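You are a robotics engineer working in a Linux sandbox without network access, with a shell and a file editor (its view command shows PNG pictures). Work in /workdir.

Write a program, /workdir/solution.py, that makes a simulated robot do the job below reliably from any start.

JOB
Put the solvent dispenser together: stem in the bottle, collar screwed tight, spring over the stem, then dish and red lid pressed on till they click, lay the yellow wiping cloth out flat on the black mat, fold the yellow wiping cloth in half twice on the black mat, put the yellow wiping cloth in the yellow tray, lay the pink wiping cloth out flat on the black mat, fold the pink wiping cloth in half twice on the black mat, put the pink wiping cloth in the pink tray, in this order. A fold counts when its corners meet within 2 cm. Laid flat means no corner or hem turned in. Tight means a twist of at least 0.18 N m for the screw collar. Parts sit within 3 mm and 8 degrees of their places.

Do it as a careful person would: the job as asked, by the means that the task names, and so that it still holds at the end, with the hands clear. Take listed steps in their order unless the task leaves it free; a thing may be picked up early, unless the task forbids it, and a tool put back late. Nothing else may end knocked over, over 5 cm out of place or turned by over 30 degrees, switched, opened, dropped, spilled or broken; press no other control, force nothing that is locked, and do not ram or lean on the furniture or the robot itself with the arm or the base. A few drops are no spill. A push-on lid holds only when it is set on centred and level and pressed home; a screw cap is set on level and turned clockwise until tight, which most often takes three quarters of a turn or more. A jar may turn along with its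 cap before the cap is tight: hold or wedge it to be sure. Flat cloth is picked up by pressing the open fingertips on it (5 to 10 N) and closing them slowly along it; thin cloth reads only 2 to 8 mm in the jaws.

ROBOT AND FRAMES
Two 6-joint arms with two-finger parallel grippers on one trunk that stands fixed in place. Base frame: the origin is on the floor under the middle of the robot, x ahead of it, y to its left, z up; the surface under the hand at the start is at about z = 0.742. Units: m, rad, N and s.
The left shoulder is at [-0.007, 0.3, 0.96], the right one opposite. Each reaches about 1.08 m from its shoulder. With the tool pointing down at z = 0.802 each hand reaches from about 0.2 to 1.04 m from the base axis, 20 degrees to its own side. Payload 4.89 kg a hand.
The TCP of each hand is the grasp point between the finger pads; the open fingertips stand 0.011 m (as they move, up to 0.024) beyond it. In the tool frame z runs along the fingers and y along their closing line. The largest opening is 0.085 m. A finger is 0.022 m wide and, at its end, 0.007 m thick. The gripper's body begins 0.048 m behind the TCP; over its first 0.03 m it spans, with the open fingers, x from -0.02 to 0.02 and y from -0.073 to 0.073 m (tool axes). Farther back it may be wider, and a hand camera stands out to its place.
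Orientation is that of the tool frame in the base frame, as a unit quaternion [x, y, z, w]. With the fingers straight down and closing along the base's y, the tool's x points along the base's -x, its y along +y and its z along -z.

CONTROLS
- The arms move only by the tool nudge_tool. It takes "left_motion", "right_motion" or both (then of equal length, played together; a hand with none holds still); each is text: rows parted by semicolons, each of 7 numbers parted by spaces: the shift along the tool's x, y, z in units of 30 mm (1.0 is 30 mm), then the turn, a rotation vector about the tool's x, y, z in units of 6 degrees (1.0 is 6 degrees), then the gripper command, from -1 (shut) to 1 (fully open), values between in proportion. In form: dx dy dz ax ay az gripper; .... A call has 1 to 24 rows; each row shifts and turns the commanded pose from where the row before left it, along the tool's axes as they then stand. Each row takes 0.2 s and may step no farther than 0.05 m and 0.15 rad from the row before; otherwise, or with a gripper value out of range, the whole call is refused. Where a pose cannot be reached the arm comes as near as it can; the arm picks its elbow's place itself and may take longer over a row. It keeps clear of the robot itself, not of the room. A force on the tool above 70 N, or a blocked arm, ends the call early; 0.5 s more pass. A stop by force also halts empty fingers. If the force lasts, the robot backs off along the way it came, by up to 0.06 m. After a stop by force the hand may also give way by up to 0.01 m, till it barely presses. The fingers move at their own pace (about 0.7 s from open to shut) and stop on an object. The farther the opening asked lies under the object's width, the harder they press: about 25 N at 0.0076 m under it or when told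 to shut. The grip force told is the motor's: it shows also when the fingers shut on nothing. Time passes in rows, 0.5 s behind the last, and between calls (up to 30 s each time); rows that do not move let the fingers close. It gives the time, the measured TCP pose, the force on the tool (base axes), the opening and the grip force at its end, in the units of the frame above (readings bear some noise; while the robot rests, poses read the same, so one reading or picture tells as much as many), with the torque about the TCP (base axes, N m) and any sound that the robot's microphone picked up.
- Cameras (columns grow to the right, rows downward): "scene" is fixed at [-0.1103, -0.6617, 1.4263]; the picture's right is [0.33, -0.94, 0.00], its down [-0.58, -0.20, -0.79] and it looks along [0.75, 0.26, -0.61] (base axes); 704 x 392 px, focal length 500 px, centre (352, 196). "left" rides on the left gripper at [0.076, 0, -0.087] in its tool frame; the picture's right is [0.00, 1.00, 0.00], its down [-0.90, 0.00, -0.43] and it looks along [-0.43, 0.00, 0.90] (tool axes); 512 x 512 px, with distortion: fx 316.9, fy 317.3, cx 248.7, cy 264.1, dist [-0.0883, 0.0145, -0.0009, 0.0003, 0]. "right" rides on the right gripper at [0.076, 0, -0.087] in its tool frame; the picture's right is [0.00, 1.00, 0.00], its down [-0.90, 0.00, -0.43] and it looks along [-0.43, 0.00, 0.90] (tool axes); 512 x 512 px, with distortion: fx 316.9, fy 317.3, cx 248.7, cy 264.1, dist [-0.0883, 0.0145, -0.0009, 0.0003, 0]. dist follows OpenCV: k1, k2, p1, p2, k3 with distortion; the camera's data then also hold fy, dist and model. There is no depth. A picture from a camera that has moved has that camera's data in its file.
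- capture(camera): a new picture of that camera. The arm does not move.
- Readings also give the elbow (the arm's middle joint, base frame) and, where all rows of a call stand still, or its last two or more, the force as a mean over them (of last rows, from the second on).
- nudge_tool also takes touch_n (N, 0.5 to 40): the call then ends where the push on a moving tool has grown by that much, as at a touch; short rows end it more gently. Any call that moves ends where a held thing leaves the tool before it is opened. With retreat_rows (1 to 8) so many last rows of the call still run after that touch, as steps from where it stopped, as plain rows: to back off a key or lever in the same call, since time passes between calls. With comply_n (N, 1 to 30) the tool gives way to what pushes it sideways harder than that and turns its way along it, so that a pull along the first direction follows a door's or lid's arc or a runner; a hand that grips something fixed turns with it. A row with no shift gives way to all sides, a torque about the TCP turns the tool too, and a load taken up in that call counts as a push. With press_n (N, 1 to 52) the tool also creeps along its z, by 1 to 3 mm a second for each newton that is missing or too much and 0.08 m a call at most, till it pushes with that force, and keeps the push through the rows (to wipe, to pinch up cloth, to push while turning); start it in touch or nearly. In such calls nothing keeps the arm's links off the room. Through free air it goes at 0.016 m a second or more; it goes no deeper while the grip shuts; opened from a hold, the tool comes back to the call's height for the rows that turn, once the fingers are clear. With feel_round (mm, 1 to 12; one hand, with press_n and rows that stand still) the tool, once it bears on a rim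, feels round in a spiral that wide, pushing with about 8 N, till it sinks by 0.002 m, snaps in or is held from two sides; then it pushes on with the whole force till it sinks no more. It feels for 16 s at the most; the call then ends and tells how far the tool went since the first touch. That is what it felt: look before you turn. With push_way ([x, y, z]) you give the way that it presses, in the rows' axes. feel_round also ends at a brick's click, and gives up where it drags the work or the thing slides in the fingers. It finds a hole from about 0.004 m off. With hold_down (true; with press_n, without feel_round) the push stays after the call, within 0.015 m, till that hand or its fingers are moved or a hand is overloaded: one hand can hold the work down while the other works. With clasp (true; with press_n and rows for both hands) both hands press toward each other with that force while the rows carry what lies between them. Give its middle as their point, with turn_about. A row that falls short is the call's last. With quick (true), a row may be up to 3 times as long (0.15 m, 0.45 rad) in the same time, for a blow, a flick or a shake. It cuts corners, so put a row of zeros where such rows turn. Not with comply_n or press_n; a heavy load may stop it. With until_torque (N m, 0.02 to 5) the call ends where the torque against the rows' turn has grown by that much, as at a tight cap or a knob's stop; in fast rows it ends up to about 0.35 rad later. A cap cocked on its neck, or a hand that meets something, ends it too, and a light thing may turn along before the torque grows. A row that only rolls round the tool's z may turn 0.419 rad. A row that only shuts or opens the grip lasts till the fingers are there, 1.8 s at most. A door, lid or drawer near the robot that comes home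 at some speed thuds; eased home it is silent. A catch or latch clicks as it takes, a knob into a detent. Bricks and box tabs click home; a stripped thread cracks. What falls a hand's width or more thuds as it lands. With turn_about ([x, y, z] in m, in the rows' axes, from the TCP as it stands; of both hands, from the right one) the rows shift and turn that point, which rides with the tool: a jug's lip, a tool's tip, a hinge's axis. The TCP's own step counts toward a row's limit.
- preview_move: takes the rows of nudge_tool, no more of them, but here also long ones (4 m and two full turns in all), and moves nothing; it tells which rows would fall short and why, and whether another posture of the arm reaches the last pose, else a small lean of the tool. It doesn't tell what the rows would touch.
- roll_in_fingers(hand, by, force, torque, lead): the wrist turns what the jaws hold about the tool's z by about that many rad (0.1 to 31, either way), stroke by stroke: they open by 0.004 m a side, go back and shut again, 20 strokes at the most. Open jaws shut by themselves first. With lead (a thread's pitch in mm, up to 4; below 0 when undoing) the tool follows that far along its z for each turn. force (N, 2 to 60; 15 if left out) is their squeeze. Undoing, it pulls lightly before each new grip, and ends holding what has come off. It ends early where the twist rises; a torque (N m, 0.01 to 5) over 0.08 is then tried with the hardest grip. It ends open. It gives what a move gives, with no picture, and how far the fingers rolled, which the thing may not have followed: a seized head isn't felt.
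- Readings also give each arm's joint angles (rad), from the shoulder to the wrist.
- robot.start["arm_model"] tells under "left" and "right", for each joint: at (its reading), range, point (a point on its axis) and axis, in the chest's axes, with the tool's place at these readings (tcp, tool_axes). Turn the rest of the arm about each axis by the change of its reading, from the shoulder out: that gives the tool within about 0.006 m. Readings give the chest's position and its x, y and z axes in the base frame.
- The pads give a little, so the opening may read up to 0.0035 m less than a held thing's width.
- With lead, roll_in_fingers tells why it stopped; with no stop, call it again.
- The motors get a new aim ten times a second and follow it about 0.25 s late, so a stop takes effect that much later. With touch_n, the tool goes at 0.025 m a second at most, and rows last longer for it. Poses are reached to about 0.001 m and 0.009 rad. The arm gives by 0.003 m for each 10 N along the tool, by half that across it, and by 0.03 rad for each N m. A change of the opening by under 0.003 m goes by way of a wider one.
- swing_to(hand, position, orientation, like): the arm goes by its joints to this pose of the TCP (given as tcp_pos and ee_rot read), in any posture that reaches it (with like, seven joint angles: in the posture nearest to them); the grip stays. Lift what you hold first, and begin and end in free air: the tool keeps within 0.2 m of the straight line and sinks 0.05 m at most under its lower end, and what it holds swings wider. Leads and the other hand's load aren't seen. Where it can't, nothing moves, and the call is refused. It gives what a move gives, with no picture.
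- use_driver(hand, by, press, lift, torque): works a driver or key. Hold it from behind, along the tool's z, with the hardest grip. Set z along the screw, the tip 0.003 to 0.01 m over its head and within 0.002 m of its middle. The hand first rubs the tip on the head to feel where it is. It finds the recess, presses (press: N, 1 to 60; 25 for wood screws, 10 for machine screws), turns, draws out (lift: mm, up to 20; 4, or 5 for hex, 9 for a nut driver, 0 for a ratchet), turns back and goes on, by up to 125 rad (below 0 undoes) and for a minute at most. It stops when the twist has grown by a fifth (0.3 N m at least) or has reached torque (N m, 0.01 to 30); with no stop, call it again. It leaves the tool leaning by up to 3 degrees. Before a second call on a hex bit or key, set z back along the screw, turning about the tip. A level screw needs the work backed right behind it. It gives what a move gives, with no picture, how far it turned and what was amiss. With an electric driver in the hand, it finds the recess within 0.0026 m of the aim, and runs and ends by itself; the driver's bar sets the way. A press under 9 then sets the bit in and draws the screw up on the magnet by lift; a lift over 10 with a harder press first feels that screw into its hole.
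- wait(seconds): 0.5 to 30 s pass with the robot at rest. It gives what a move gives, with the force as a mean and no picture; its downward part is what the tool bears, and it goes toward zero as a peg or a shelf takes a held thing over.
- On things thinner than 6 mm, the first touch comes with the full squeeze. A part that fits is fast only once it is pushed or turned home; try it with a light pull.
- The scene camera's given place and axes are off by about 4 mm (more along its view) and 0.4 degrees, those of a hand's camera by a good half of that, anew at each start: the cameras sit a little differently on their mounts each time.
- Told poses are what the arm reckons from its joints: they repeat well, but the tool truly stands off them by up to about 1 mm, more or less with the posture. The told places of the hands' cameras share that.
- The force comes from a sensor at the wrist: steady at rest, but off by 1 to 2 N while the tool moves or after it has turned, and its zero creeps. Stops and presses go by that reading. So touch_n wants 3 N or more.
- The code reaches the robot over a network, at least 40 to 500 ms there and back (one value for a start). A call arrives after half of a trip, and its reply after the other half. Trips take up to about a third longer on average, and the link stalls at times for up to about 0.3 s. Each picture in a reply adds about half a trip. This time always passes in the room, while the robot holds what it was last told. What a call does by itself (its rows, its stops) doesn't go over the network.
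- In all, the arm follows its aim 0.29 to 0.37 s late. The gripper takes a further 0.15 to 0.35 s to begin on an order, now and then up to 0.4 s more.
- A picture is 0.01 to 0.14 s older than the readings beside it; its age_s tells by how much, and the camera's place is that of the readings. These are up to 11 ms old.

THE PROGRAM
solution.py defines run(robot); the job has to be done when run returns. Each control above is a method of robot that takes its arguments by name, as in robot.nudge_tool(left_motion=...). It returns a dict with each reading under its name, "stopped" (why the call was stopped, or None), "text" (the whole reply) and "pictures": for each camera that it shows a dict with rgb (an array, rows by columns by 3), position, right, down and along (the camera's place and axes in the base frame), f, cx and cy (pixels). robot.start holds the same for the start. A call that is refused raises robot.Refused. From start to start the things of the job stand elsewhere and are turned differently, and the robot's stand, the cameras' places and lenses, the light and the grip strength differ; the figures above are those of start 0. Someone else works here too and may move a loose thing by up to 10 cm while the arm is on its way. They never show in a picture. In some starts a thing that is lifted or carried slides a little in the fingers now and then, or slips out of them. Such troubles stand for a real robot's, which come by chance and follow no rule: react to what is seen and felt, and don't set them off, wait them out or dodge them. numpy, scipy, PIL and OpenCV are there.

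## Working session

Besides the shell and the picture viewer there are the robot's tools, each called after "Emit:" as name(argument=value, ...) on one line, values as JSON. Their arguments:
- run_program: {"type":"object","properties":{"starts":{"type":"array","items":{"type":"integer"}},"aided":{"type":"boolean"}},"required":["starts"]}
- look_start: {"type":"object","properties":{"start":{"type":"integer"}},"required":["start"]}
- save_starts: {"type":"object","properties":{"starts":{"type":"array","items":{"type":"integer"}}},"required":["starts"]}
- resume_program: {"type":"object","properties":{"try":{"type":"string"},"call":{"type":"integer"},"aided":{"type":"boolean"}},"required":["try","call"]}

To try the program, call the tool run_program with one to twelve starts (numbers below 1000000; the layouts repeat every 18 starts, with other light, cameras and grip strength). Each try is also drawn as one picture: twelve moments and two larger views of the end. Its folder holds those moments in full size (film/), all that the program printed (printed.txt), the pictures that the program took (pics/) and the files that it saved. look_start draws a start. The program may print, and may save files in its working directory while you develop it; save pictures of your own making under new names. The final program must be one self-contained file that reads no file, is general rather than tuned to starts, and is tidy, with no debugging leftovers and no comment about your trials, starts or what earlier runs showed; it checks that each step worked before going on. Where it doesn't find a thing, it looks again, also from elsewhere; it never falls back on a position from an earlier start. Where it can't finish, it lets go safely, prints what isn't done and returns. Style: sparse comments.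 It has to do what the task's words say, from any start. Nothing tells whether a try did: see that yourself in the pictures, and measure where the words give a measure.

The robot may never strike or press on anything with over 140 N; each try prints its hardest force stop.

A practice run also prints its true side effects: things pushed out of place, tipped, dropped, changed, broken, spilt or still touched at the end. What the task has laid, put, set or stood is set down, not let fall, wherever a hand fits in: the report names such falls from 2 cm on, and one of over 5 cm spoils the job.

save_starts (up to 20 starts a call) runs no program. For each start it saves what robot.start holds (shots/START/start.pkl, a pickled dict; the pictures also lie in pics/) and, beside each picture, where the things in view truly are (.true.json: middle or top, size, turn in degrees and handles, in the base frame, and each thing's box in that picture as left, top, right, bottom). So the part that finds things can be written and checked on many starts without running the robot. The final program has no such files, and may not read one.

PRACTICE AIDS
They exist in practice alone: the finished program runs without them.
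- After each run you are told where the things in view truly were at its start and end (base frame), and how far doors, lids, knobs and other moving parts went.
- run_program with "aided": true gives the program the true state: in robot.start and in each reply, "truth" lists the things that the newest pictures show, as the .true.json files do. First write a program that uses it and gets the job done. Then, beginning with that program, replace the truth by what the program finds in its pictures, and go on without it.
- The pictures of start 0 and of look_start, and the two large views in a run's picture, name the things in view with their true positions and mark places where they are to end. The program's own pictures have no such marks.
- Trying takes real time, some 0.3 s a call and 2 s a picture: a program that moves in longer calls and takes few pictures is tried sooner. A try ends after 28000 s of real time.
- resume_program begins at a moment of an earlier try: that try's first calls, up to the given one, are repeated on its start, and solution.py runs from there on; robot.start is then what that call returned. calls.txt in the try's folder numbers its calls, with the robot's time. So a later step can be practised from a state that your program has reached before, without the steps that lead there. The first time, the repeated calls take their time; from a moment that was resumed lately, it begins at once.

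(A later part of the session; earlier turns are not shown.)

```bash
cd /workdir && cat src/csee.py src/cdbg.py
```

```text
CLOTH_SIDE = 0.278
TRAY_SIDE = 0.19
TRAY_Z = 0.744
RIM_Z = 0.77
PACKET_Z = 0.75


class Outline:
    """The outline of a cloth that lies on the table, counter-clockwise in steps of a millimetre."""

    def __init__(self, plan, contour):
        self.plan = plan
        self.mask = cv2.drawContours(np.zeros(plan.seen.shape, np.uint8), [contour], 0, 1, -1)
        self.area = cv2.contourArea(contour) * plan.cell ** 2
        self.whole = not (cv2.dilate(self.mask, np.ones((5, 5))) & ~plan.seen).any()
        pts = plan.world(ndimage.gaussian_filter1d(contour[:, 0].astype(float), 1.5, axis=0, mode="wrap"))
        s = np.r_[0, np.cumsum(np.linalg.norm(np.diff(pts, axis=0), axis=1))]
        pts = np.stack([np.interp(np.arange(0, s[-1], 0.001), s, pts[:, k]) for k in range(3)], -1)
        self.points = pts if np.cross(pts, np.roll(pts, -1, 0))[:, 2].sum() > 0 else pts[::-1]
        self.middle = plan.P[self.mask > 0].mean(0)
        self.depth = cv2.distanceTransform(self.mask, cv2.DIST_L2, 5) * plan.cell

    def bend(self, arm):
        a, b = self.points - np.roll(self.points, arm, 0), np.roll(self.points, -arm, 0) - self.points
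        return np.arctan2(np.cross(a, b)[:, 2], (a * b).sum(1))

    def inset(self, p):
        """How far inside the outline a point lies."""
        j, i = np.clip(np.round(self.plan.pixel(p)).astype(int), 0, len(self.depth) - 1)
        return float(self.depth[i, j])

    def outset(self, p):
        """How far outside the outline a point lies."""
        return float(np.linalg.norm((self.points - p)[:, :2], axis=1).min())

    def box(self):
        """The four corners of the smallest rectangle round the outline: near left, near right, far right, far left."""
        pts = np.array([at(p, MAT_Z) for p in cv2.boxPoints(cv2.minAreaRect(self.points[:, :2].astype(np.float32)))])
        return pts[np.argsort([(bearing(p - pts.mean(0)) - math.pi / 2) % (2 * math.pi) for p in pts])]

    def quad(self):
        """The outline's four outermost points, in the same order."""
        nl, nr, _, fl = self.box()
        left, ahead = unit(nl - nr), unit(fl - nl)
        return self.points[[np.argmax(self.points @ (i * left + j * ahead)) for i, j in ((1, -1), (-1, -1), (-1, 1), (1, 1))]]

    def tips(self):
        """Where the hems, drawn on straight, meet at the four corners."""
        out = []
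        for corner in self.quad():
            i = np.argmin(np.linalg.norm(self.points - corner, axis=1))
            runs = [np.take(self.points, i + k * np.arange(35, 100), 0, mode="wrap") for k in (-1, 1)]
            (p, a), (q, b) = [(run.mean(0), np.linalg.svd(run - run.mean(0), full_matrices=False)[2][0]) for run in runs]
            out.append(p + a * np.cross(q - p, b)[2] / (np.cross(a, b)[2] + 1e-9))
        return out

    def bluntness(self):
        """How far the bluntest corner falls short of its tip."""
        return max(map(self.outset, self.tips()))

    def misfit(self, width, depth):
        """How far the outline is from a rectangle of that size."""
        quad, box = self.quad(), self.box()
        size = vec(width, depth, width, depth)
        short = size - np.linalg.norm(quad - np.roll(quad, -1, 0), axis=1)
        long = np.linalg.norm(box - np.roll(box, -1, 0), axis=1) - size
        dent = max(cv2.pointPolygonTest(quad[:, :2].astype(np.float32), (p[0], p[1]), True) for p in self.points[::3])
        log("misfit short", np.round(short * 1000), "long", np.round(long[:2] * 1000), "dent", round(dent * 1000), "area", self.area / width / depth, self.whole)  #D
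        return max(short.max(), long.max() - 0.002, dent, (width * depth - self.area) / width)

    def fold_misfit(self, width, depth):
        """The same for a folded cloth, of which only the far corners have to be whole."""
        nl, nr, fr, fl = self.box()
        long = max(norm(nl - nr) - width, 1.2 * (norm(nl - fl) - depth))
        log("fold misfit", np.round(1000 * vec(norm(nl - nr) - width, norm(nl - fl) - depth, self.outset(fl), self.outset(fr))), "area", self.area / width / depth)  #D
        return max(long, self.outset(fl) - 0.002, (self.outset(fr) - 0.002) * (width > depth), (width * depth - self.area) / width * 0.7)

    def corners(self):
        """(index, point, way into the cloth, angle) for each corner of the outline."""
        wide = self.bend(35)
        both = wide + self.bend(10)
        out = []
        for i in np.flatnonzero((both == ndimage.maximum_filter1d(both, 31, mode="wrap")) & (wide > 0.7)):
            p = self.points[i]
            a, b = (unit(self.points[(i + k) % len(self.points)] - p) for k in (-45, 45))
            out.append((i, p, unit(a + b), math.acos(np.clip(a @ b, -1, 1))))
        return out

    def hems(self):
        """(misfit, left corner, right corner) for the stretches on the near side that may be a whole hem."""
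        out = []
        for i, p, _, a in self.corners():
            for j, q, _, b in self.corners():
                if 0.2 < norm(p - q) < 0.31 and 1.05 < bearing(p - q) < 2.65:
                    between = np.roll(self.points, -i, 0)[:(j - i) % len(self.points)]
                    bow = np.abs(np.cross(between - p, unit(q - p))[:, 2]).max()
                    skew = abs(a - math.pi / 2) + abs(b - math.pi / 2)
                    out.append((abs(norm(p - q) - CLOTH_SIDE) / 0.02 + bow / 0.02 + skew / 0.4, p, q))
        return sorted(out, key=lambda hem: hem[0])


class Tray:
    """Where a tray stands."""

    def __init__(self, box):
        self.middle = at(box.mean(0), TRAY_Z)
        self.skew = wrap(4 * bearing(box[1] - box[0])) / 4

    def beyond(self, P):
        """How far points lie outside the rim."""
        return np.abs((P - self.middle) @ turn(UP * self.skew))[..., :2].max(-1) - TRAY_SIDE / 2

    def rim(self):
        """The rim as a row of upright cylinders."""
        return [(self.middle + (heading(a) + heading(a + math.pi / 2) * k) * TRAY_SIDE / 2, 0.005, RIM_Z)
                for a in self.skew + np.arange(4) * math.pi / 2 for k in np.linspace(-1, 1, 12)]


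def patches(view, colour, plan, allowed=True):
    mask = ((plan.of(getattr(view.shades, colour)) > 0.5) & plan.seen & allowed).astype(np.uint8)
    mask = cv2.morphologyEx(mask, cv2.MORPH_OPEN, np.ones((3, 3)))
    contours = cv2.findContours(mask, cv2.RETR_EXTERNAL, cv2.CHAIN_APPROX_NONE)[0]
    return sorted((c for c in contours if cv2.contourArea(c) * plan.cell ** 2 > 0.003), key=cv2.contourArea, reverse=True)


def find_cloth(view, colour, near, tray):
    plan = Plan(view, near, 0.3, MAT_Z + 0.003, 0.001)
    found = patches(view, colour, plan, np.minimum(tray.beyond(plan.P), tray.beyond(view.between(plan.P, RIM_Z))) > 0.008)
    return Outline(plan, found[0]) if found else None


def find_tray(view, colour, near):
    plan = Plan(view, near, 0.34, RIM_Z, 0.0015)
    for c in patches(view, colour, plan):
        rect = cv2.minAreaRect(c)
        if all(-0.01 < side * plan.cell - TRAY_SIDE < 0.025 for side in rect[1]) and cv2.contourArea(c) > 0.93 * np.prod(rect[1]):
            return Tray(plan.world(cv2.boxPoints(rect)))
    return None


def layer_corners(view, colour, near, skew, tray):
    """The far left corners of a folded cloth that show from above, the top layer's first; its edges cast thin shadows."""
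    cell = 0.0005
    ahead, left = np.meshgrid(*[np.arange(0.04, -0.14, -cell)] * 2, indexing="ij")
    P = at(near, PACKET_Z) + ahead[..., None] * heading(skew) + left[..., None] * heading(skew + math.pi / 2)
    light = view.sample(np.log(view.rgb.sum(-1, np.float32) + 10), P)
    allowed = ndimage.maximum_filter(view.sample(getattr(view.shades, colour), P), 7) > 0.5
    allowed &= ndimage.minimum_filter(view.sample(view.free, P), 15) > 0.99
    allowed &= (tray.beyond(P) > 0.012) | (np.maximum(tray.beyond(P), tray.beyond(view.between(P, RIM_Z))) < -0.0105)
    edges = np.zeros(light.shape, bool)
    for k in (1, -1):
        fine, coarse = (ndimage.gaussian_filter(light, (across, 4)[::k], order=(1, 0)[::k]) for across in (1.1, 3.5))
        step = (fine - coarse) * allowed
        noise = np.median(np.abs(step[140:220, 140:220]))
        log("noise", noise)  #D
        count, labels, stats, _ = cv2.connectedComponentsWithStats((step > 0.003 + 3 * noise).astype(np.uint8))
        real = (stats[:, 2:4].max(1) * cell > 0.012) & (ndimage.maximum(step, labels, np.arange(count)) > 0.008 + 5 * noise)
        edges |= real[labels] & (labels > 0)
    shape = np.array([(0, 0), (0.022, 0.009), (0.05, 0.028), (0.08, 0.06), (0.066, 0.074), (0.032, 0.042), (0.011, 0.018)])
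    wedge = cv2.fillPoly(np.zeros((161, 161), np.float32), [np.int32(shape / cell)], 1)
    clear = cv2.filter2D(edges.astype(np.float32), -1, wedge, anchor=(0, 0), borderType=cv2.BORDER_CONSTANT) < 0.5
    top = np.argmax(np.where(clear, ahead + left, -1))
    outer = [np.argmax(np.where(edges, ahead * math.sin(a) + left * math.cos(a), -1)) for a in (0.5, 0.8, 1.1)]
    layer_corners.edges = edges  #D
    corners = P.reshape(-1, 3)[[top] + outer] + heading(skew + math.pi / 4) * vec(0.0015, -0.0015, -0.0015, -0.0015)[:, None]
    return view.between(corners, PACKET_Z + vec(0.007, -0.002, -0.002, -0.002)[:, None])


def hanging_mask(view, colour, anchor):
    """The pixels of a cloth that hangs at anchor, and about where its lowest point is."""
    mask = cv2.morphologyEx((getattr(view.shades, colour) > 0.35).astype(np.uint8), cv2.MORPH_OPEN, np.ones((2, 2)))
    count, labels, stats, _ = cv2.connectedComponentsWithStats(mask)
    facing = unit(at(anchor - view.pos, 0))
    for label in 1 + np.argsort(-stats[1:, 4])[:4]:
        if stats[label, 4] > 300:
            rays = view.rays(np.argwhere(labels == label)[:, ::-1])
            P = view.pos + rays * (((anchor - view.pos) @ facing) / np.maximum(rays @ facing, 1e-3))[:, None]
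            if P[:, 2].max() > view.pos[2] + 0.01 and norm((np.median(P, 0) - anchor)[:2]) < 0.12:
                return labels == label, P[P[:, 2] < P[:, 2].min() + 0.003].mean(0)
    return None, None


class Hull:
    """The room that a hanging cloth can fill, from its outlines at several turns round an upright axis."""

    def __init__(self, axis, sights, low):
        g = np.arange(-0.12, 0.12, 0.003)
        self.heights = low + np.arange(-0.03, 0.11, 0.003)
        self.grid = np.stack(np.meshgrid(g, g, [0.0]), -1).reshape(-1, 3)
        self.outside = 0
        for view, mask, yaw in sights:
            away = 1 + cv2.distanceTransform((~mask).astype(np.uint8), cv2.DIST_L2, 3)
            P = at(axis, 0) + self.grid @ turn(UP * yaw).T + self.heights[:, None, None] * UP
            pixels = view.sample(away, P)
            metres = np.where(pixels < 0.9, 1, (pixels - 1) * np.linalg.norm(P - view.pos, axis=-1) / view.K[0, 0])
            self.outside = np.maximum(self.outside, metres)
        filled = self.outside.min(1) < 0.004
        self.low = self.heights[np.argmax(filled)] + 0.002 if filled.any() else None

    def ends(self, z):
        """The two ends of the level cut at z, from the axis and at yaw 0."""
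        outside = self.outside[np.argmin(np.abs(self.heights - z))]
        pts = self.grid[outside < outside.min() + 0.003]
        middle = pts.mean(0)
        way = np.linalg.svd(pts - middle, full_matrices=False)[2][0]
        along = (pts - middle) @ way
        return pts[along < along.min() + 0.004].mean(0), pts[along > along.max() - 0.004].mean(0)


def ctruth(rig, colour):
    return truth(rig.shot, colour + " wiping cloth")


def draw(rig, colour, o, tag, marks=()):
    t = ctruth(rig, colour)
    keep(rig, tag)
    if t: log("  T", tag, t["own_corners"], t["lies_open"], t["top_z"], {k: v for k, v in t.items() if k not in ("name", "centre", "corners", "top_z", "own_corners", "lies_open", "box")} or "")
    if o is None: return
    pl = o.plan
    im = pl.of(pl.view.rgb).copy()
    px = lambda p: tuple(int(round(x)) for x in pl.pixel(p))
    for i, p, into, ang in o.corners():
        cv2.circle(im, px(p), 5, (0, 255, 255), 1); cv2.putText(im, "%d" % math.degrees(ang), px(p), 0, 0.5, (255, 255, 255), 1)
    for k, c in enumerate(t["own_corners"] if t else []):
        cv2.circle(im, px(c), 4, ((255, 0, 0), (0, 0, 255))[k % 2], -1)
    for m in marks: cv2.circle(im, px(m), 6, (0, 255, 0), 2)
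    cv2.putText(im, "%.2f a%.2f" % (t["lies_open"] if t else -1, o.area / CLOTH_SIDE ** 2), (5, len(im) - 10), 0, 1, (255, 255, 255), 2)
    save(tag, im)


def scene(rig, colour, tag):
    r = rig.robot.capture(camera="scene")
    t = truth(r, colour + " wiping cloth")
    if t: log("  S", tag, t["own_corners"], t["lies_open"], t["top_z"])
    save(tag, r["pictures"]["scene"]["rgb"])


def flip(rig, colour, v, tag, uv=None):
    t = ctruth(rig, colour)
    im = v.rgb.copy()
    for k, c in enumerate(t["own_corners"] if t else []):
        q = tuple(int(x) for x in v.project(c)); cv2.circle(im, q, 4, ((255, 0, 0), (0, 0, 255))[k % 2], -1)
    if uv is not None: cv2.circle(im, (int(uv[0]), int(uv[1])), 7, (0, 255, 255), 1)
    if t: log("  H", tag, t["own_corners"])
    save(tag, im[::-1, ::-1])


def corners_now(c, tag):
    t = truth(c.rig.now, c.colour + " wiping cloth")
    if not t: return log("  ?", tag)
    C = np.array(t["own_corners"])
    k = np.argmin(C[:, 2])
    D = C[:, None] - C
    log("  %-8s" % tag, np.round(1000 * (np.delete(C, k, 0) - C[k])).astype(int).tolist(), "spread %.0f/%.0f" % (1000 * np.linalg.norm(D[..., :2], axis=-1).max(), 1000 * np.linalg.norm(D, axis=-1).max()), "K", np.round(C[k], 3).tolist(), "top", t["top_z"], "open", t["lies_open"], "gap", c.rig.gap("right"))


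def packet(c, tag, corners, apart):
    t = ctruth(c.rig, c.colour)
    if t:
        C = np.array(t["own_corners"])
        C = C[np.argsort(C[:, 2])]
        D = C[:, None] - C
        log("  PACKET", tag, np.round(1000 * (C[1:] - C[0])).astype(int).tolist(), "spread %.0f/est%.0f" % (1000 * np.linalg.norm(D[..., :2], axis=-1).max(), 1000 * apart), "seen", np.round(1000 * (corners - C[0, :2])).astype(int).tolist(), "top", t["top_z"], "open", t["lies_open"], c.rig.now["time_s"])
    else:
        log("  PACKET", tag, "spread ?/est%.0f" % (1000 * apart), c.rig.now["time_s"])
```

```bash
cd /workdir && sed -n 1,300p src/cloth.py
```

```text
TIP = tip_length(0)
SIDE_PITCH = math.radians(68)
SIDE_YAW = {"left": -1.35, "right": 1.2}
HOOK = vec(0.53, -0.04, 0)
HANG_Z = 0.915
AHEAD = vec(1, 0, 0)
LEFT = vec(0, 1, 0)
STILL = np.zeros(3)
HALF = CLOTH_SIDE / 2
SCOOP_ROLL = 0.25
MEET = 0.0195
PARK = {"left": (vec(0.45, 0.15, 1.0), down(-1.1, 0.3), GAP_MAX), "right": (vec(0.5, -0.7, 1.05), down(), GAP_MAX)}


class Cloth:
    """Lays one cloth out, folds it and puts it in its tray."""

    def __init__(self, rig, mat, colour, obstacles):
        self.rig, self.mat, self.colour, self.obstacles = rig, mat, colour, obstacles
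        self.tray = None
        self.picks = self.misses = self.relays = 0
        self.creased = False

    def tip(self, hand):
        p, R = self.rig.pose(hand)
        return p + R[:, 2] * TIP

    def holds(self, hand):
        return self.rig.opening[hand] == 0 and self.rig.gap(hand) > 0.0005

    def reach(self, hand, tip, R, square=False, then=STILL):
        """The pose that puts the shut fingertips at tip, leant outward as far as needed; square keeps both level."""
        out = tip - self.rig.kin[hand].point[0]
        for angle in np.radians(np.arange(0, 60, 3)):
            leant = lean(R, R[:, 0] * (R[:, 0] @ out) if square else out, angle)
            p = tip - leant[:, 2] * TIP
            if self.rig.reaches(hand, p, leant) and (then is STILL or self.rig.reaches(hand, p + then, leant)):
                return p, leant
        raise Trouble("a place is out of reach")

    def carry(self, paths, **options):
        """Moves hands that hold the cloth."""
        rig = self.rig
        holding = [h for h in paths if rig.opening[h] == 0]
        if rig.play(paths, **options) or rig.short or not all(self.holds(h) for h in holding):
            log("carry", rig.now["stopped"], rig.short, [rig.gap(h) for h in holding])  #D
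            raise Trouble("the %s cloth was not carried to its place" % self.colour)

    def look(self, centre, z):
        rig = self.rig
        eye = rig.leaning("right", at(centre + AHEAD * 0.065, z), down(0, -0.15))
        rig.play({"left": [(PARK["left"][0] + LEFT * max(0.0, centre[1] + 0.25),) + PARK["left"][1:]], "right": [eye + (GAP_MAX,)]})
        return rig.look("right")

    def locate_tray(self):
        spots = [self.mat + vec(dx, dy, 0) for dx, dy in ((0.05, -0.29), (0.18, -0.29), (-0.08, -0.29), (0.05, -0.15), (0.05, 0.3))]
        for spot, z in ([(self.tray.middle, 0.99)] if self.tray else []) + [(spot, 1.14) for spot in spots]:
            tray = find_tray(self.look(spot, z), self.colour, spot)
            if tray and z < 1.1 and norm(tray.middle - spot) < 0.03:
                self.tray = tray
                keep(self.rig, "tray")  #D
                return
            if tray:
                self.tray = find_tray(self.look(tray.middle, 0.99), self.colour, tray.middle) or tray
                return
        if self.tray is None:
            raise Trouble("the %s tray was not found" % self.colour)

    def locate(self, *spots):
        """The cloth's outline, looked for at the spots and then all over the table."""
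        spots += tuple(self.mat + vec(dx, dy, 0) for dx, dy in ((0, 0), (0.06, 0.3), (0.22, 0.25), (0.05, -0.25), (0.25, -0.1), (-0.05, 0.5)))
        for spot in spots:
            outline = find_cloth(self.look(spot, 1.12), self.colour, spot, self.tray)
            if outline and (not outline.whole or norm(outline.middle - spot) > 0.15):
                outline = find_cloth(self.look(outline.middle, 1.12), self.colour, outline.middle, self.tray)
            if outline:
                return outline
        return None

    def set_on(self, spots, opening):
        """Sets each hand's fingertips down at its (spot, orientation, shift to come)."""
        rig = self.rig
        low = {}
        for hand, (spot, R, shift) in spots.items():
            p, R = self.reach(hand, at(spot, MAT_Z), R, opening > 0, shift)
            low[hand] = p + UP * (0.001 + 0.011 * abs(R[2, 0])) + R[:, 2] * (TIP - tip_length(opening)), R
        if rig.play({h: [(p + UP * 0.09, R, opening), (p + UP * 0.025, R)] for h, (p, R) in low.items()}) or rig.short:
            raise Trouble("the %s cloth was not reached" % self.colour)
        rig.play({h: [pose] for h, pose in low.items()}, step=0.01, touch_n=8)

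    def rise(self, hands, *heights):
        rig = self.rig
        rig.play({h: [self.reach(h, self.tip(h) + UP * up, rig.pose(h)[1]) for up in heights] for h in hands})

    def pinch(self, spots, opening):
        """Pinches the cloth up at each hand's (spot, orientation, drift while closing); true if all hold it."""
        rig = self.rig
        self.set_on(spots, opening)
        poses = {h: rig.pose(h) + (spots[h][2],) for h in spots}
        rig.play({h: [(p + drift * k, R, opening * (1 - k)) for k in (0, 0, 0.2, 0.4, 0.6, 0.8, 1, 1, 1)]
                  for h, (p, R, drift) in poses.items()}, press_n=7)
        log("closed", opening, [rig.gap(h) for h in spots], rig.now["time_s"])  #D
        self.rise(spots, 0.012)
        log("pinched", [rig.gap(h) * (rig.gap(h) > 0.0012) for h in spots])  #D
        if all(rig.gap(hand) > 0.0012 for hand in spots):
            return True
        self.let_go({h: -s[2] for h, s in spots.items()}, opening)
        return False

    def wipe(self, spots, force=4):
        """Draws the cloth along under each hand's shut fingertips: (spot, orientation, shift)."""
        rig = self.rig
        self.set_on(spots, 0)
        poses = {h: rig.pose(h) + (spots[h][2],) for h in spots}
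        rig.play({h: [(p, R), (p, R), (p + shift, R)] for h, (p, R, shift) in poses.items()}, step=0.008, press_n=force)
        self.rise(spots, 0.02, 0.16)

    def let_go(self, shifts, opening, **options):
        rig = self.rig
        poses = {h: rig.pose(h) + (shift,) for h, shift in shifts.items()}
        rig.play({h: [(p + shift * k, R, opening * min(k, 1)) for k in (0.2, 0.4, 0.6, 0.8, 1, 1.15)]
                  for h, (p, R, shift) in poses.items()}, **options)
        self.rise(shifts, 0.03, 0.15)

    def set_down(self):
        """Lays the cloth on the mat if a hand still holds it, and clears the hands."""
        rig = self.rig
        holders = [h for h in HANDS if self.holds(h)][-1:]
        for hand in HANDS:
            if hand not in holders:
                rig.grip(hand, max(rig.opening[hand], 0.04))
                self.rise([hand], max(0.005, 0.95 - self.tip(hand)[2]))
                rig.move(hand, PARK[hand])
        for hand in holders:
            end = self.mat + vec(-0.08, 0.09, 0)
            R = down(-1.1 if hand == "left" else 0.0)
            self.rise([hand], max(0.005, 1.08 - self.tip(hand)[2]))
            rig.move(hand, *[self.reach(hand, end + AHEAD * back + UP * up, R) for back, up in ((0.12, 0.35), (0.06, 0.15), (0, 0.018))])
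            self.let_go({hand: STILL}, 0.05)

    def station(self, hand, away=0.21, z=0.96):
        return at(HOOK - heading(SIDE_YAW[hand]) * away, z), down(SIDE_YAW[hand], SIDE_PITCH), GAP_MAX

    def scan(self, taker, holder):
        """Turns the hanging cloth before the taker's camera."""
        rig = self.rig
        z = rig.pose(holder)[0][2]
        for _ in range(4):
            self.carry({holder: [(at(HOOK, z), down(-1.2))], taker: [self.station(taker)]})
            view = rig.look(taker)
            mask, low = hanging_mask(view, self.colour, HOOK)
            if mask is not None and (abs(low[2] - HANG_Z) < 0.02 or z in (1.06, 1.31)):
                break
            z = float(np.clip(z - 0.1 if mask is None else z + HANG_Z - low[2], 1.06, 1.31))
        else:
            raise Trouble("the hanging cloth is not seen")
        sights = [(view, mask, -1.2)]
        for yaw in (-0.4, 0.4, 1.2):
            self.carry({holder: [(at(HOOK, z), down(yaw))] * 2}, swing=0.14)
            view = rig.look(taker)
            sights.append((view, hanging_mask(view, self.colour, HOOK)[0], yaw))
        hull = Hull(HOOK, [s for s in sights if s[1] is not None], low[2])
        if hull.low is None:
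            raise Trouble("the hanging cloth is not seen")
        log("scan", taker, "len", self.tip(holder)[2] - hull.low, rig.now["time_s"])  #D
        return hull

    def take(self, taker, holder, hull, up, misses):
        """Grips the hanging cloth at its hem, that far over its lowest corner; after misses, deeper and at a slant."""
        rig = self.rig
        way = heading(SIDE_YAW[taker])
        ends = hull.ends(hull.low + max(up, 0.025))
        lowest = np.mean(hull.ends(hull.low), 0)

        def yaw_for(near, far):
            return wrap(bearing(way) - bearing(far - near))

        def cost(pair):
            awkward = abs(yaw_for(*pair) - 0.25 * SIDE_YAW[holder])
            return awkward + 99 * (awkward > 2.4) + 100 * norm(pair[0] - lowest) * (up < 0.03)

        near, far = min((ends, ends[::-1]), key=cost)
        yaw = yaw_for(near, far)
        yaw -= math.copysign(0.7, yaw) * (misses == 2)
        aim, depth = (near, 0.01 + 0.2 * up) if up > 0.03 else (lowest, 0.017)
        R = down(SIDE_YAW[taker], SIDE_PITCH)
        goal = at(HOOK + turn(UP * yaw) @ aim, hull.low + up + 0.003 * misses) + way * (depth + 0.011 * misses) - R[:, 2] * TIP
        lowest = at(HOOK + turn(UP * yaw) @ lowest, hull.low)
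        self.carry({holder: [(rig.pose(holder)[0], down(yaw))] * 4, taker: [(goal - way * 0.1, R, min(GAP_MAX, (0.06 if up > 0.03 else 0.045) + 0.02 * misses))] * 4})
        view = rig.look(taker)
        seen = hanging_mask(view, self.colour, lowest)[1]
        if seen is not None and norm(seen - lowest) < 0.06:
            goal = goal + (seen - lowest) * (1 if up < 0.03 else UP)
        flip(rig, self.colour, view, "pre", view.project(goal + R[:, 2] * TIP))  #D
        rig.move(taker, (goal - way * 0.08, R), (goal, R), step=0.03)
        gap = rig.grip(taker, 0)
        log("took", taker, up, gap, rig.now["time_s"])  #D
        if gap < 0.0008:
            rig.move(taker, (goal - way * 0.12, R, GAP_MAX))
        return gap >= 0.0008

    def level(self, middle, Rl, Rr, slack):
        """Brings both hands, which hold the cloth, side by side."""
        left, right = self.tip("left"), self.tip("right")
        span = norm(left - right) - slack
        paths = {h: [] for h in HANDS}
        for t in (0.3, 0.65, 1):
            centre = (left + right) / 2 * (1 - t) + middle * t
            side = unit(unit(left - right) * (1 - t) + LEFT * t) * span / 2
            for h, R, k in zip(HANDS, (Rl, Rr), (1, -1)):
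                paths[h].append(self.reach(h, centre + side * k, down(*(angles(self.rig.pose(h)[1]) * (1 - t) + angles(R) * t))))
        self.carry(paths)

    def hand_over(self, taker, holder):
        rig = self.rig
        self.level(at(HOOK, 1.15), down(-1.1, 0.6), down(1.1, 0.6), 0.015)
        rig.grip(holder, GAP_MAX)
        p, R = rig.pose(holder)
        rig.move(holder, (p - R[:, 2] * 0.06, R))
        self.carry({holder: [self.station(holder, 0.25, 1.0)], taker: [(at(HOOK, 1.27), down(-1.2))]})

    def stretch(self, most):
        """Draws the hands apart till the cloth is taut; returns their distance."""
        rig = self.rig
        way = self.tip("left") - self.tip("right")
        shift = unit(way) * max(most - norm(way), 0.002) / 2
        (pl, Rl), (pr, Rr) = rig.pose("left"), rig.pose("right")
        taut = rig.play({"left": [(pl + shift, Rl)], "right": [(pr - shift, Rr)]}, step=0.003, touch_n=3)
        log("stretch", norm(way), norm(self.tip("left") - self.tip("right")), bool(taut), [rig.gap(h) for h in HANDS])  #D
        return norm(self.tip("left") - self.tip("right")) - 0.006 * bool(taut)

    def spread(self, ends, way, depth, drag, last):
        """Lays down what hangs that deep from the hands, drawing them along way to their (tip, orientation) in ends."""
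        run = depth + drag
        path = [(-way * back, up) for back, up in ((run, depth + 0.035), (run - 0.02, depth), (run - depth * 0.55, depth * 0.45))]
        self.carry({h: [self.reach(h, at(tip + shift, MAT_Z + up), R) for shift, up in path + last[h]]
                    for h, (tip, R) in ends.items()}, step=0.035)

    def pick_up(self, outline):
        """Lifts the cloth by its top layer: near its sharpest corner, later its nearest, and after folding its open one."""
        def rank(corner):
            return -corner[1] @ (AHEAD + LEFT) if self.creased else corner[1][0] if self.picks else corner[3]

        grips = []
        for _, p, into, _ in sorted(outline.corners(), key=rank) if outline else ():
            spot, R = p + into * (0.065 if self.creased else 0.05), down(wrap(2 * bearing(into)) / 2)
            room = clearance(at(spot, MAT_Z + TIP) + hand_points(0.05) @ R.T, self.obstacles + self.tray.rim())
            if room > 0.01 and outline.inset(spot) > 0.008 and spot[0] > self.mat[0] - HALF - 0.035:
                grips.append((spot, R))
        grips.append((outline.middle, down()) if outline else (self.tray.middle + (AHEAD + LEFT) * 0.02, down(self.tray.skew)))
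        spot, R = grips[self.misses // 2 % len(grips)]
        draw(self.rig, self.colour, outline, "heap", [spot])  #D
        if not self.pinch({"right": (spot, R, STILL)}, min(0.05, (0.025 if self.creased else 0.034) + 0.008 * self.misses)):
            self.misses += 1
            return False
        self.picks, self.misses, self.creased = self.picks + 1, 0, False
        above = at((spot + self.mat + vec(-0.1, 0.15, 0)) / 2, 1.17)
        self.carry({"right": [self.reach("right", at(spot, 0.92 if outline else 1.08), R),
                              self.reach("right", above, down(angles(R)[0] / 2 - 0.6)), (at(HOOK, 1.2), down(-1.2))]})
        return True

    def untangle(self):
        """Passes the hanging cloth from corner to corner, then lays it down doubled, with one hem lying free."""
        holder, taker = "right", "left"
        passes = misses = 0
        while misses < 4:
            hull = self.scan(taker, holder)
            last = holder == "left" and (self.tip(holder)[2] - hull.low > 0.255 or passes > 2)
            if not self.take(taker, holder, hull, (0.065, 0.05, 0.045)[self.picks % 3] if last else 0.014, misses):
                misses += 1
            elif last:
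                break
            else:
                self.hand_over(taker, holder)
                holder, taker, passes, misses = taker, holder, passes + 1, 0
        else:
            raise Trouble("no corner of the %s cloth was caught" % self.colour)
        Rl, Rr = down(-1.1, 0.55), down(1.1, 0.55)
        self.level(at(self.mat + vec(-0.1, 0.1, 0), 1.08), Rl, Rr, -0.01)
        side = LEFT * self.stretch(0.35) / 2
        scene(self.rig, self.colour, "taut")  #D
        end = self.mat + vec(0.08, 0.05, 0)
        last = {h: [(-AHEAD * 0.035, 0.03), (STILL, 0.012)] for h in HANDS}
        self.spread({"left": (end + side, Rl), "right": (end - side, Rr)}, AHEAD, 0.22, 0.025, last)
        self.let_go({"left": LEFT * 0.02, "right": -LEFT * 0.02}, 0.05)

    def relay(self, left, right, open_already):
        """Takes the near hem at its ends, lets the cloth hang from it and lays it on the mat."""
        along = unit(at(right - left, 0))
        into = np.cross(UP, along)
        opening = 0.032
        inward = np.clip((norm(right - left) - 0.185) / 2, 0.014, (0.04 if open_already else 0.02, 0.04))
        spots = {h: (corner + into * (0.006 + opening / 2) + along * k * shift, down(bearing(along * k)), into * opening / 2)
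                 for h, corner, k, shift in zip(HANDS, (left, right), (1, -1), inward)}
        if not self.pinch(spots, opening):
            return False
        Rl, Rr = down(-math.pi / 2), down(math.pi / 2)
        self.level(at(self.mat + vec(0.0, 0.03, 0), 1.04), Rl, Rr, 0.0)
```

```bash
cd /workdir && sed -n 300,540p src/cloth.py
```

```text
        self.level(at(self.mat + vec(0.0, 0.03, 0), 1.04), Rl, Rr, 0.0)
        side = LEFT * self.stretch(norm(self.tip("left") - self.tip("right")) + 0.05) / 2
        inset = 0.006 + opening
        end = self.mat + vec(inset - HALF - 0.022, (inward[1] - inward[0]) / 2, 0)
        last = {h: [(AHEAD * 0.002, 0.025), (AHEAD * 0.014, 0.004)] for h in HANDS}
        self.spread({"left": (end + side, Rl), "right": (end - side, Rr)}, -AHEAD, CLOTH_SIDE - inset - 0.005, 0.025, last)
        self.let_go({h: -AHEAD * 0.034 for h in HANDS}, opening, press_n=3)
        return True

    def unroll(self, outline):
        """Draws the cloth away by its far corners, which unrolls the near hem."""
        nl, nr, fr, fl = outline.box()
        across, ahead = unit(fl - fr), unit(fl - nl)
        spots = {}
        for h, corner, k in (("left", fl, 1), ("right", fr, -1)):
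            shift = AHEAD * np.clip(self.mat[0] + 0.165 - corner[0], 0.01, 0.075)
            spots[h] = corner - across * k * 0.03 - ahead * 0.022, down(-0.6 * k), shift
        log("unroll", [s[2][0] for s in spots.values()])  #D
        self.wipe(spots)

    def smooth(self, outline):
        """Wipes the bluntest corner outward with one finger while the other one pins the cloth."""
        tip = max(outline.tips(), key=outline.outset)
        into, start = unit(at(outline.middle - tip, 0)), 0.01 + 2 * min(outline.outset(tip), 0.028)
        self.set_on({"right": (tip + into * start, down(wrap(2 * bearing(into) - math.pi) / 2), STILL)}, 0.004)
        p, R = self.rig.pose("right")
        openings = 0.004 + (start + 0.01) * np.clip(np.arange(-1, 9) / 7, 0, 1)
        self.rig.move("right", *[(p - into * (o - 0.004) / 2 - UP * (TIP - tip_length(o)), R, o) for o in openings], press_n=4)
        self.rise(["right"], 0.02, 0.1)
        log("smooth", outline.outset(tip))  #D

    def on_mat(self, outline):
        return outline.whole and np.abs(outline.points - self.mat)[:, :2].max() < MAT_SIDE / 2 + 0.004

    def lies_flat(self, outline):
        """Whether no corner or hem is turned in; a tip that stays curled however it is laid may stand a little short."""
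        if outline.area < 0.9 * CLOTH_SIDE ** 2 or not self.on_mat(outline):
            return False
        curl = 0.001 * np.clip(self.relays - 2, 0, 4)
        log("nicks", [round(1000 * outline.outset(tip)) for tip in outline.tips()])  #D
        return outline.misfit(CLOTH_SIDE, CLOTH_SIDE) < 0.0145 + curl and outline.bluntness() < 0.0095 + curl

    def lay_flat(self, outline):
        relays, just_laid, smoothed = 0, False, 0
        for _ in range(60):
            draw(self.rig, self.colour, outline, "lay")  #D
            self.rig.check_time()
            if outline and self.lies_flat(outline):
                return outline
            spread = outline.area / CLOTH_SIDE ** 2 if outline else 0
            hems = outline.hems() if spread > 0.44 and norm((outline.middle - self.mat)[:2]) < 0.15 else []
            log("hems", [round(float(h[0]), 1) for h in hems], "spread", spread, self.rig.now["time_s"])  #D
            if just_laid and spread > 0.8:
                self.unroll(outline)
                just_laid = False
            elif spread > 0.95 and self.relays > 1 and smoothed < 2 and outline.bluntness() > 0.0075:
                self.smooth(outline)
                smoothed += 1
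            elif hems and hems[0][0] < 6 and relays < (3 if spread > 0.8 else 0 if self.creased else 2):
                relays, smoothed = relays + 1, 0
                just_laid = self.relay(*hems[0][1:], spread > 0.8)
                self.relays += just_laid
            else:
                relays, just_laid = 0, False
                if self.pick_up(outline):
                    self.untangle()
            outline = self.locate()
        raise Trouble("the %s cloth could not be laid flat" % self.colour)

    def folded(self, centre, width, slack):
        """The outline of the cloth, which has to lie folded to that width."""
        outline = find_cloth(self.look(centre, 1.04 if width > HALF else 0.98), self.colour, centre, self.tray)
        draw(self.rig, self.colour, outline, "fold%d" % (1 + (width == HALF)))  #D
        if outline is None or outline.fold_misfit(width, HALF) > slack or not self.on_mat(outline):
            raise Trouble("the corners of the %s cloth do not meet" % self.colour)
        return outline

    def fold_across(self, outline):
        """Lifts the cloth by its middle line, so that it hangs doubled, and lays it down that way."""
        nl, nr, fr, fl = outline.quad()
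        # A slight slant lets the lower layer stand out on the right, where it is scooped up next.
        left, right = (nl + fl) / 2 + AHEAD * 0.0058, (nr + fr) / 2 + AHEAD * 0.0018
        across = unit(left - right)
        if not self.pinch({"left": (left - across * 0.025, down(bearing(-across)), STILL),
                           "right": (right + across * 0.025, down(bearing(across)), STILL)}, 0.04):
            raise Trouble("the %s cloth was not pinched up" % self.colour)
        side = LEFT * (norm(self.tip("left") - self.tip("right")) + 0.003) / 2
        Rl, Rr = down(-math.pi / 2), down(math.pi / 2)
        self.level(at((left + right) / 2, MAT_Z + 0.165), Rl, Rr, -0.003)
        self.creased = True
        end = self.mat + vec(-0.1, 0.015, 0)
        last = {h: [(AHEAD * 0.035, 0.03), (STILL, 0.008)] for h in HANDS}
        self.spread({"left": (end + side, Rl), "right": (end - side, Rr)}, -AHEAD, 0.118, 0.075, last)
        self.let_go({h: -AHEAD * 0.026 for h in HANDS}, 0.03)
        return self.folded(end + AHEAD * 0.05, CLOTH_SIDE, 0.016)

    def scoop(self, outline, travel, lift, force):
        """Pushes the right edge up against a finger that stands by lift over the mat; returns the poses that undo this."""
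        rig = self.rig
        nl, nr, fr, fl = outline.box()
        edge, into = (nr + fr) / 2, unit(nl + fl - nr - fr)

        def pose(k, z):
            opening = travel * (1 - k)
            roll = min(SCOOP_ROLL, lift / (opening + 0.007))
            R = lean(down(bearing(into) - math.pi / 2), into, roll)
            pad = at(edge + into * (travel * k - 0.006), z + 0.007 * math.sin(roll))
            return pad + R[:, 1] * opening / 2 - R[:, 2] * tip_length(opening), R, opening

        p, R, _ = pose(0, MAT_Z)
        rig.move("right", (p + UP * 0.07, R, travel), (p + UP * 0.015, R))
        rig.move("right", (p - UP * 0.004, R), step=0.005, touch_n=5)
        z = MAT_Z + rig.pose("right")[0][2] - p[2]
        for shares in ((0, 0, 0), (0.17, 0.33, 0.5), (0.67, 0.83, 1, 1, 1)):
            rig.move("right", *[pose(k, z) for k in shares], press_n=force)
            z += rig.pose("right")[0][2] - pose(shares[-1], z)[0][2]
        log("scooped", travel, rig.gap("right"), z - MAT_Z, rig.now["time_s"])  #D
        return [pose(k, z + 0.001) for k in (1, 0.8, 0.6, 0.4, 0.2, 0, 0)]

    def put_back(self, poses):
        self.rig.move("right", *poses, press_n=3)
        self.rise(["right"], 0.03, 0.12)

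    def turn_over(self, outline, travel):
        """Takes the scooped edge over to the left one; if the lower layer stays behind, takes it back instead."""
        rig = self.rig
        nl, nr, fr, fl = outline.box()
        middle, way = (nl + nr + fr + fl) / 4, unit(nl + fl - nr - fr)
        radius = norm(nl - nr) / 2 - travel + 0.006

        def arc(*steps):
            for k in np.array(steps) / 18:
                R = lean(down(bearing(way) - math.pi / 2), way, SCOOP_ROLL - 0.55 * k)
                tip = middle - way * (radius + 0.0035 * k) * math.cos(k * math.pi) + AHEAD * 0.003 * k
                yield tip + UP * (0.8 * radius * math.sin(k * math.pi) + 0.004 + 0.011 * k) - R[:, 2] * TIP, R

        self.carry({"right": list(arc(1, 2, 4, 6, 8))})
        view = rig.look("right")
        keep(rig, "mid")  #D
        corner = [[fr + way * a + unit(nr - fr) * b for a in np.linspace(0.015, 0.05, 8)] for b in np.linspace(0, 0.03, 7)]
        behind = view.sample(getattr(view.shades, self.colour), corner).mean() > 0.2
        log("behind", behind)  #D
        if behind:
            back = list(arc(6, 4, 2, 1, 0))
            self.carry({"right": back + [(back[-1][0] - way * 0.004, back[-1][1])]})
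            return False
        self.carry({"right": list(arc(10, 12, 14, 16, 17, 18))})
        p, R = rig.pose("right")
        drift = (way + UP * 2 * abs(R[2, 1])) * 0.015
        rig.move("right", *[(p + drift * k, R, 0.03 * k) for k in (0.25, 0.5, 0.75, 1, 1)])
        rig.move("right", (p + drift + way * 0.045, R), (p + drift + way * 0.05 + UP * 0.08, R), step=0.012)
        self.rise(["right"], 0.06)
        return True

    def corners_meet(self, near, skew, hidden=()):
        """Looks closely at the open corner of the cloth, folded twice; hidden are corners known to lie underneath."""
        rig = self.rig
        yaw = skew - math.pi / 2
        rig.move("right", rig.leaning("right", at(near + heading(yaw) * 0.05 - AHEAD * 0.01, 0.83), down(yaw)) + (GAP_MAX,))
        view = rig.look("right")
        keep(rig, "trayside" if self.tray.beyond(near) < 0 else "matside")  #D
        corners = np.array(list(layer_corners(view, self.colour, near, skew, self.tray)) + list(hidden))[:, :2]
        apart = np.linalg.norm(corners[:, None] - corners, axis=-1).max()
        packet(self, "tray" if self.tray.beyond(near) < 0 else "mat", corners, apart)  #D
        return apart < MEET and norm(corners[0] - near[:2]) < 0.035

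    def fold_along(self, outline):
        """Folds the right half onto the left one."""
        for travel in (0.052, 0.056, 0.049):
            undo = self.scoop(outline, travel, 0.0025, 16)
            if self.rig.gap("right") > 0.0012 and self.turn_over(outline, travel):
                break
            self.put_back(undo)
            outline = self.folded(outline.middle, CLOTH_SIDE, 0.017)
        else:
            raise Trouble("the edge of the %s cloth was not caught" % self.colour)
        under = [outline.quad()[3] - LEFT * 0.005]
        outline = self.folded(outline.middle + LEFT * HALF / 2, HALF, 0.02)
        if self.corners_meet(outline.box()[3], 0.0, under):
            return outline
        outline = self.settle(outline)
        if self.corners_meet(outline.box()[3], 0.0):
            return outline
        raise Trouble("the corners of the %s cloth do not meet" % self.colour)

    def catch(self, outline):
        """Takes the folded cloth by its last fold; returns how far the fingers went for it."""
        for travel in (0.035, 0.04, 0.046):
            undo = self.scoop(outline, travel, 0.015, 8)
            if self.rig.gap("right") > 0.0012:
                return travel
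            self.put_back(undo)
            outline = self.folded(outline.middle, HALF, 0.02)
        raise Trouble("the folded %s cloth was not caught" % self.colour)

    def settle(self, outline):
        """Lifts the folded cloth and draws it along the mat, which smooths its layers."""
        log("settle")  #D
        self.catch(outline)
        tip, R = at(self.tip("right"), MAT_Z), down(angles(self.rig.pose("right")[1])[0])
        self.carry({"right": [self.reach("right", tip + vec(0, -aside, up), R) for aside, up in ((0, 0.015), (0.01, 0.07), (0.05, 0.07), (0.094, 0.03), (0.09, 0.01))]}, step=0.025)
        self.let_go({"right": -LEFT * 0.014}, 0.03)
        return self.folded(outline.middle - LEFT * 0.09, HALF, 0.016)

    def stow(self, outline):
        """Draws the folded cloth by its last fold over the rim into the tray."""
        rig = self.rig
        self.locate_tray()
        travel = self.catch(outline)
        tip, way = at(self.tip("right"), MAT_Z), heading(self.tray.skew - math.pi / 2)
        end = self.tray.middle + way * (HALF / 2 - travel + 0.012)
        gate = self.tray.middle - way * (TRAY_SIDE / 2 + 0.03)
        yaw = angles(rig.pose("right")[1])[0]
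        tail = tip + heading(yaw + math.pi / 2) * 0.08
        path = [(tip + UP * 0.015, yaw)]
        curve = [tip * (1 - t) ** 2 + (gate - way * 0.09) * 2 * t * (1 - t) + gate * t * t for t in np.linspace(0.1, 1, 10)]
        for k, p in enumerate(curve + [gate + way * 0.03, gate + way * 0.06]):
            tail = p + unit(tail - p) * 0.08
            path.append((at(p, MAT_Z + min(0.07, 0.04 + 0.02 * k)), bearing(p - tail) + math.pi / 2))
        path += [(end + way * beyond + UP * up, self.tray.skew) for beyond, up in ((-0.04, 0.05), (0.004, 0.03), (0, 0.012))]
        self.carry({"right": [self.reach("right", p, down(yaw)) for p, yaw in path]}, step=0.025)
        self.let_go({"right": way * 0.014}, 0.03)
        self.locate_tray()
        if not self.corners_meet(self.tray.middle + turn(UP * self.tray.skew) @ vec(0.07, 0.07, 0), self.tray.skew):
            raise Trouble("the %s cloth does not lie folded in its tray" % self.colour)

    def put_away(self):
        for attempt in range(10):
            try:
                self.locate_tray()
                outline = self.locate(self.mat + vec(0.06, 0.3, 0)) if attempt == 0 else self.locate()
                return self.stow(self.fold_along(self.fold_across(self.lay_flat(outline))))
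            except Trouble as trouble:
                log("TROUBLE", trouble, self.rig.now["time_s"])  #D
                why = trouble
                self.set_down()
                self.rig.check_time()
        raise why
```

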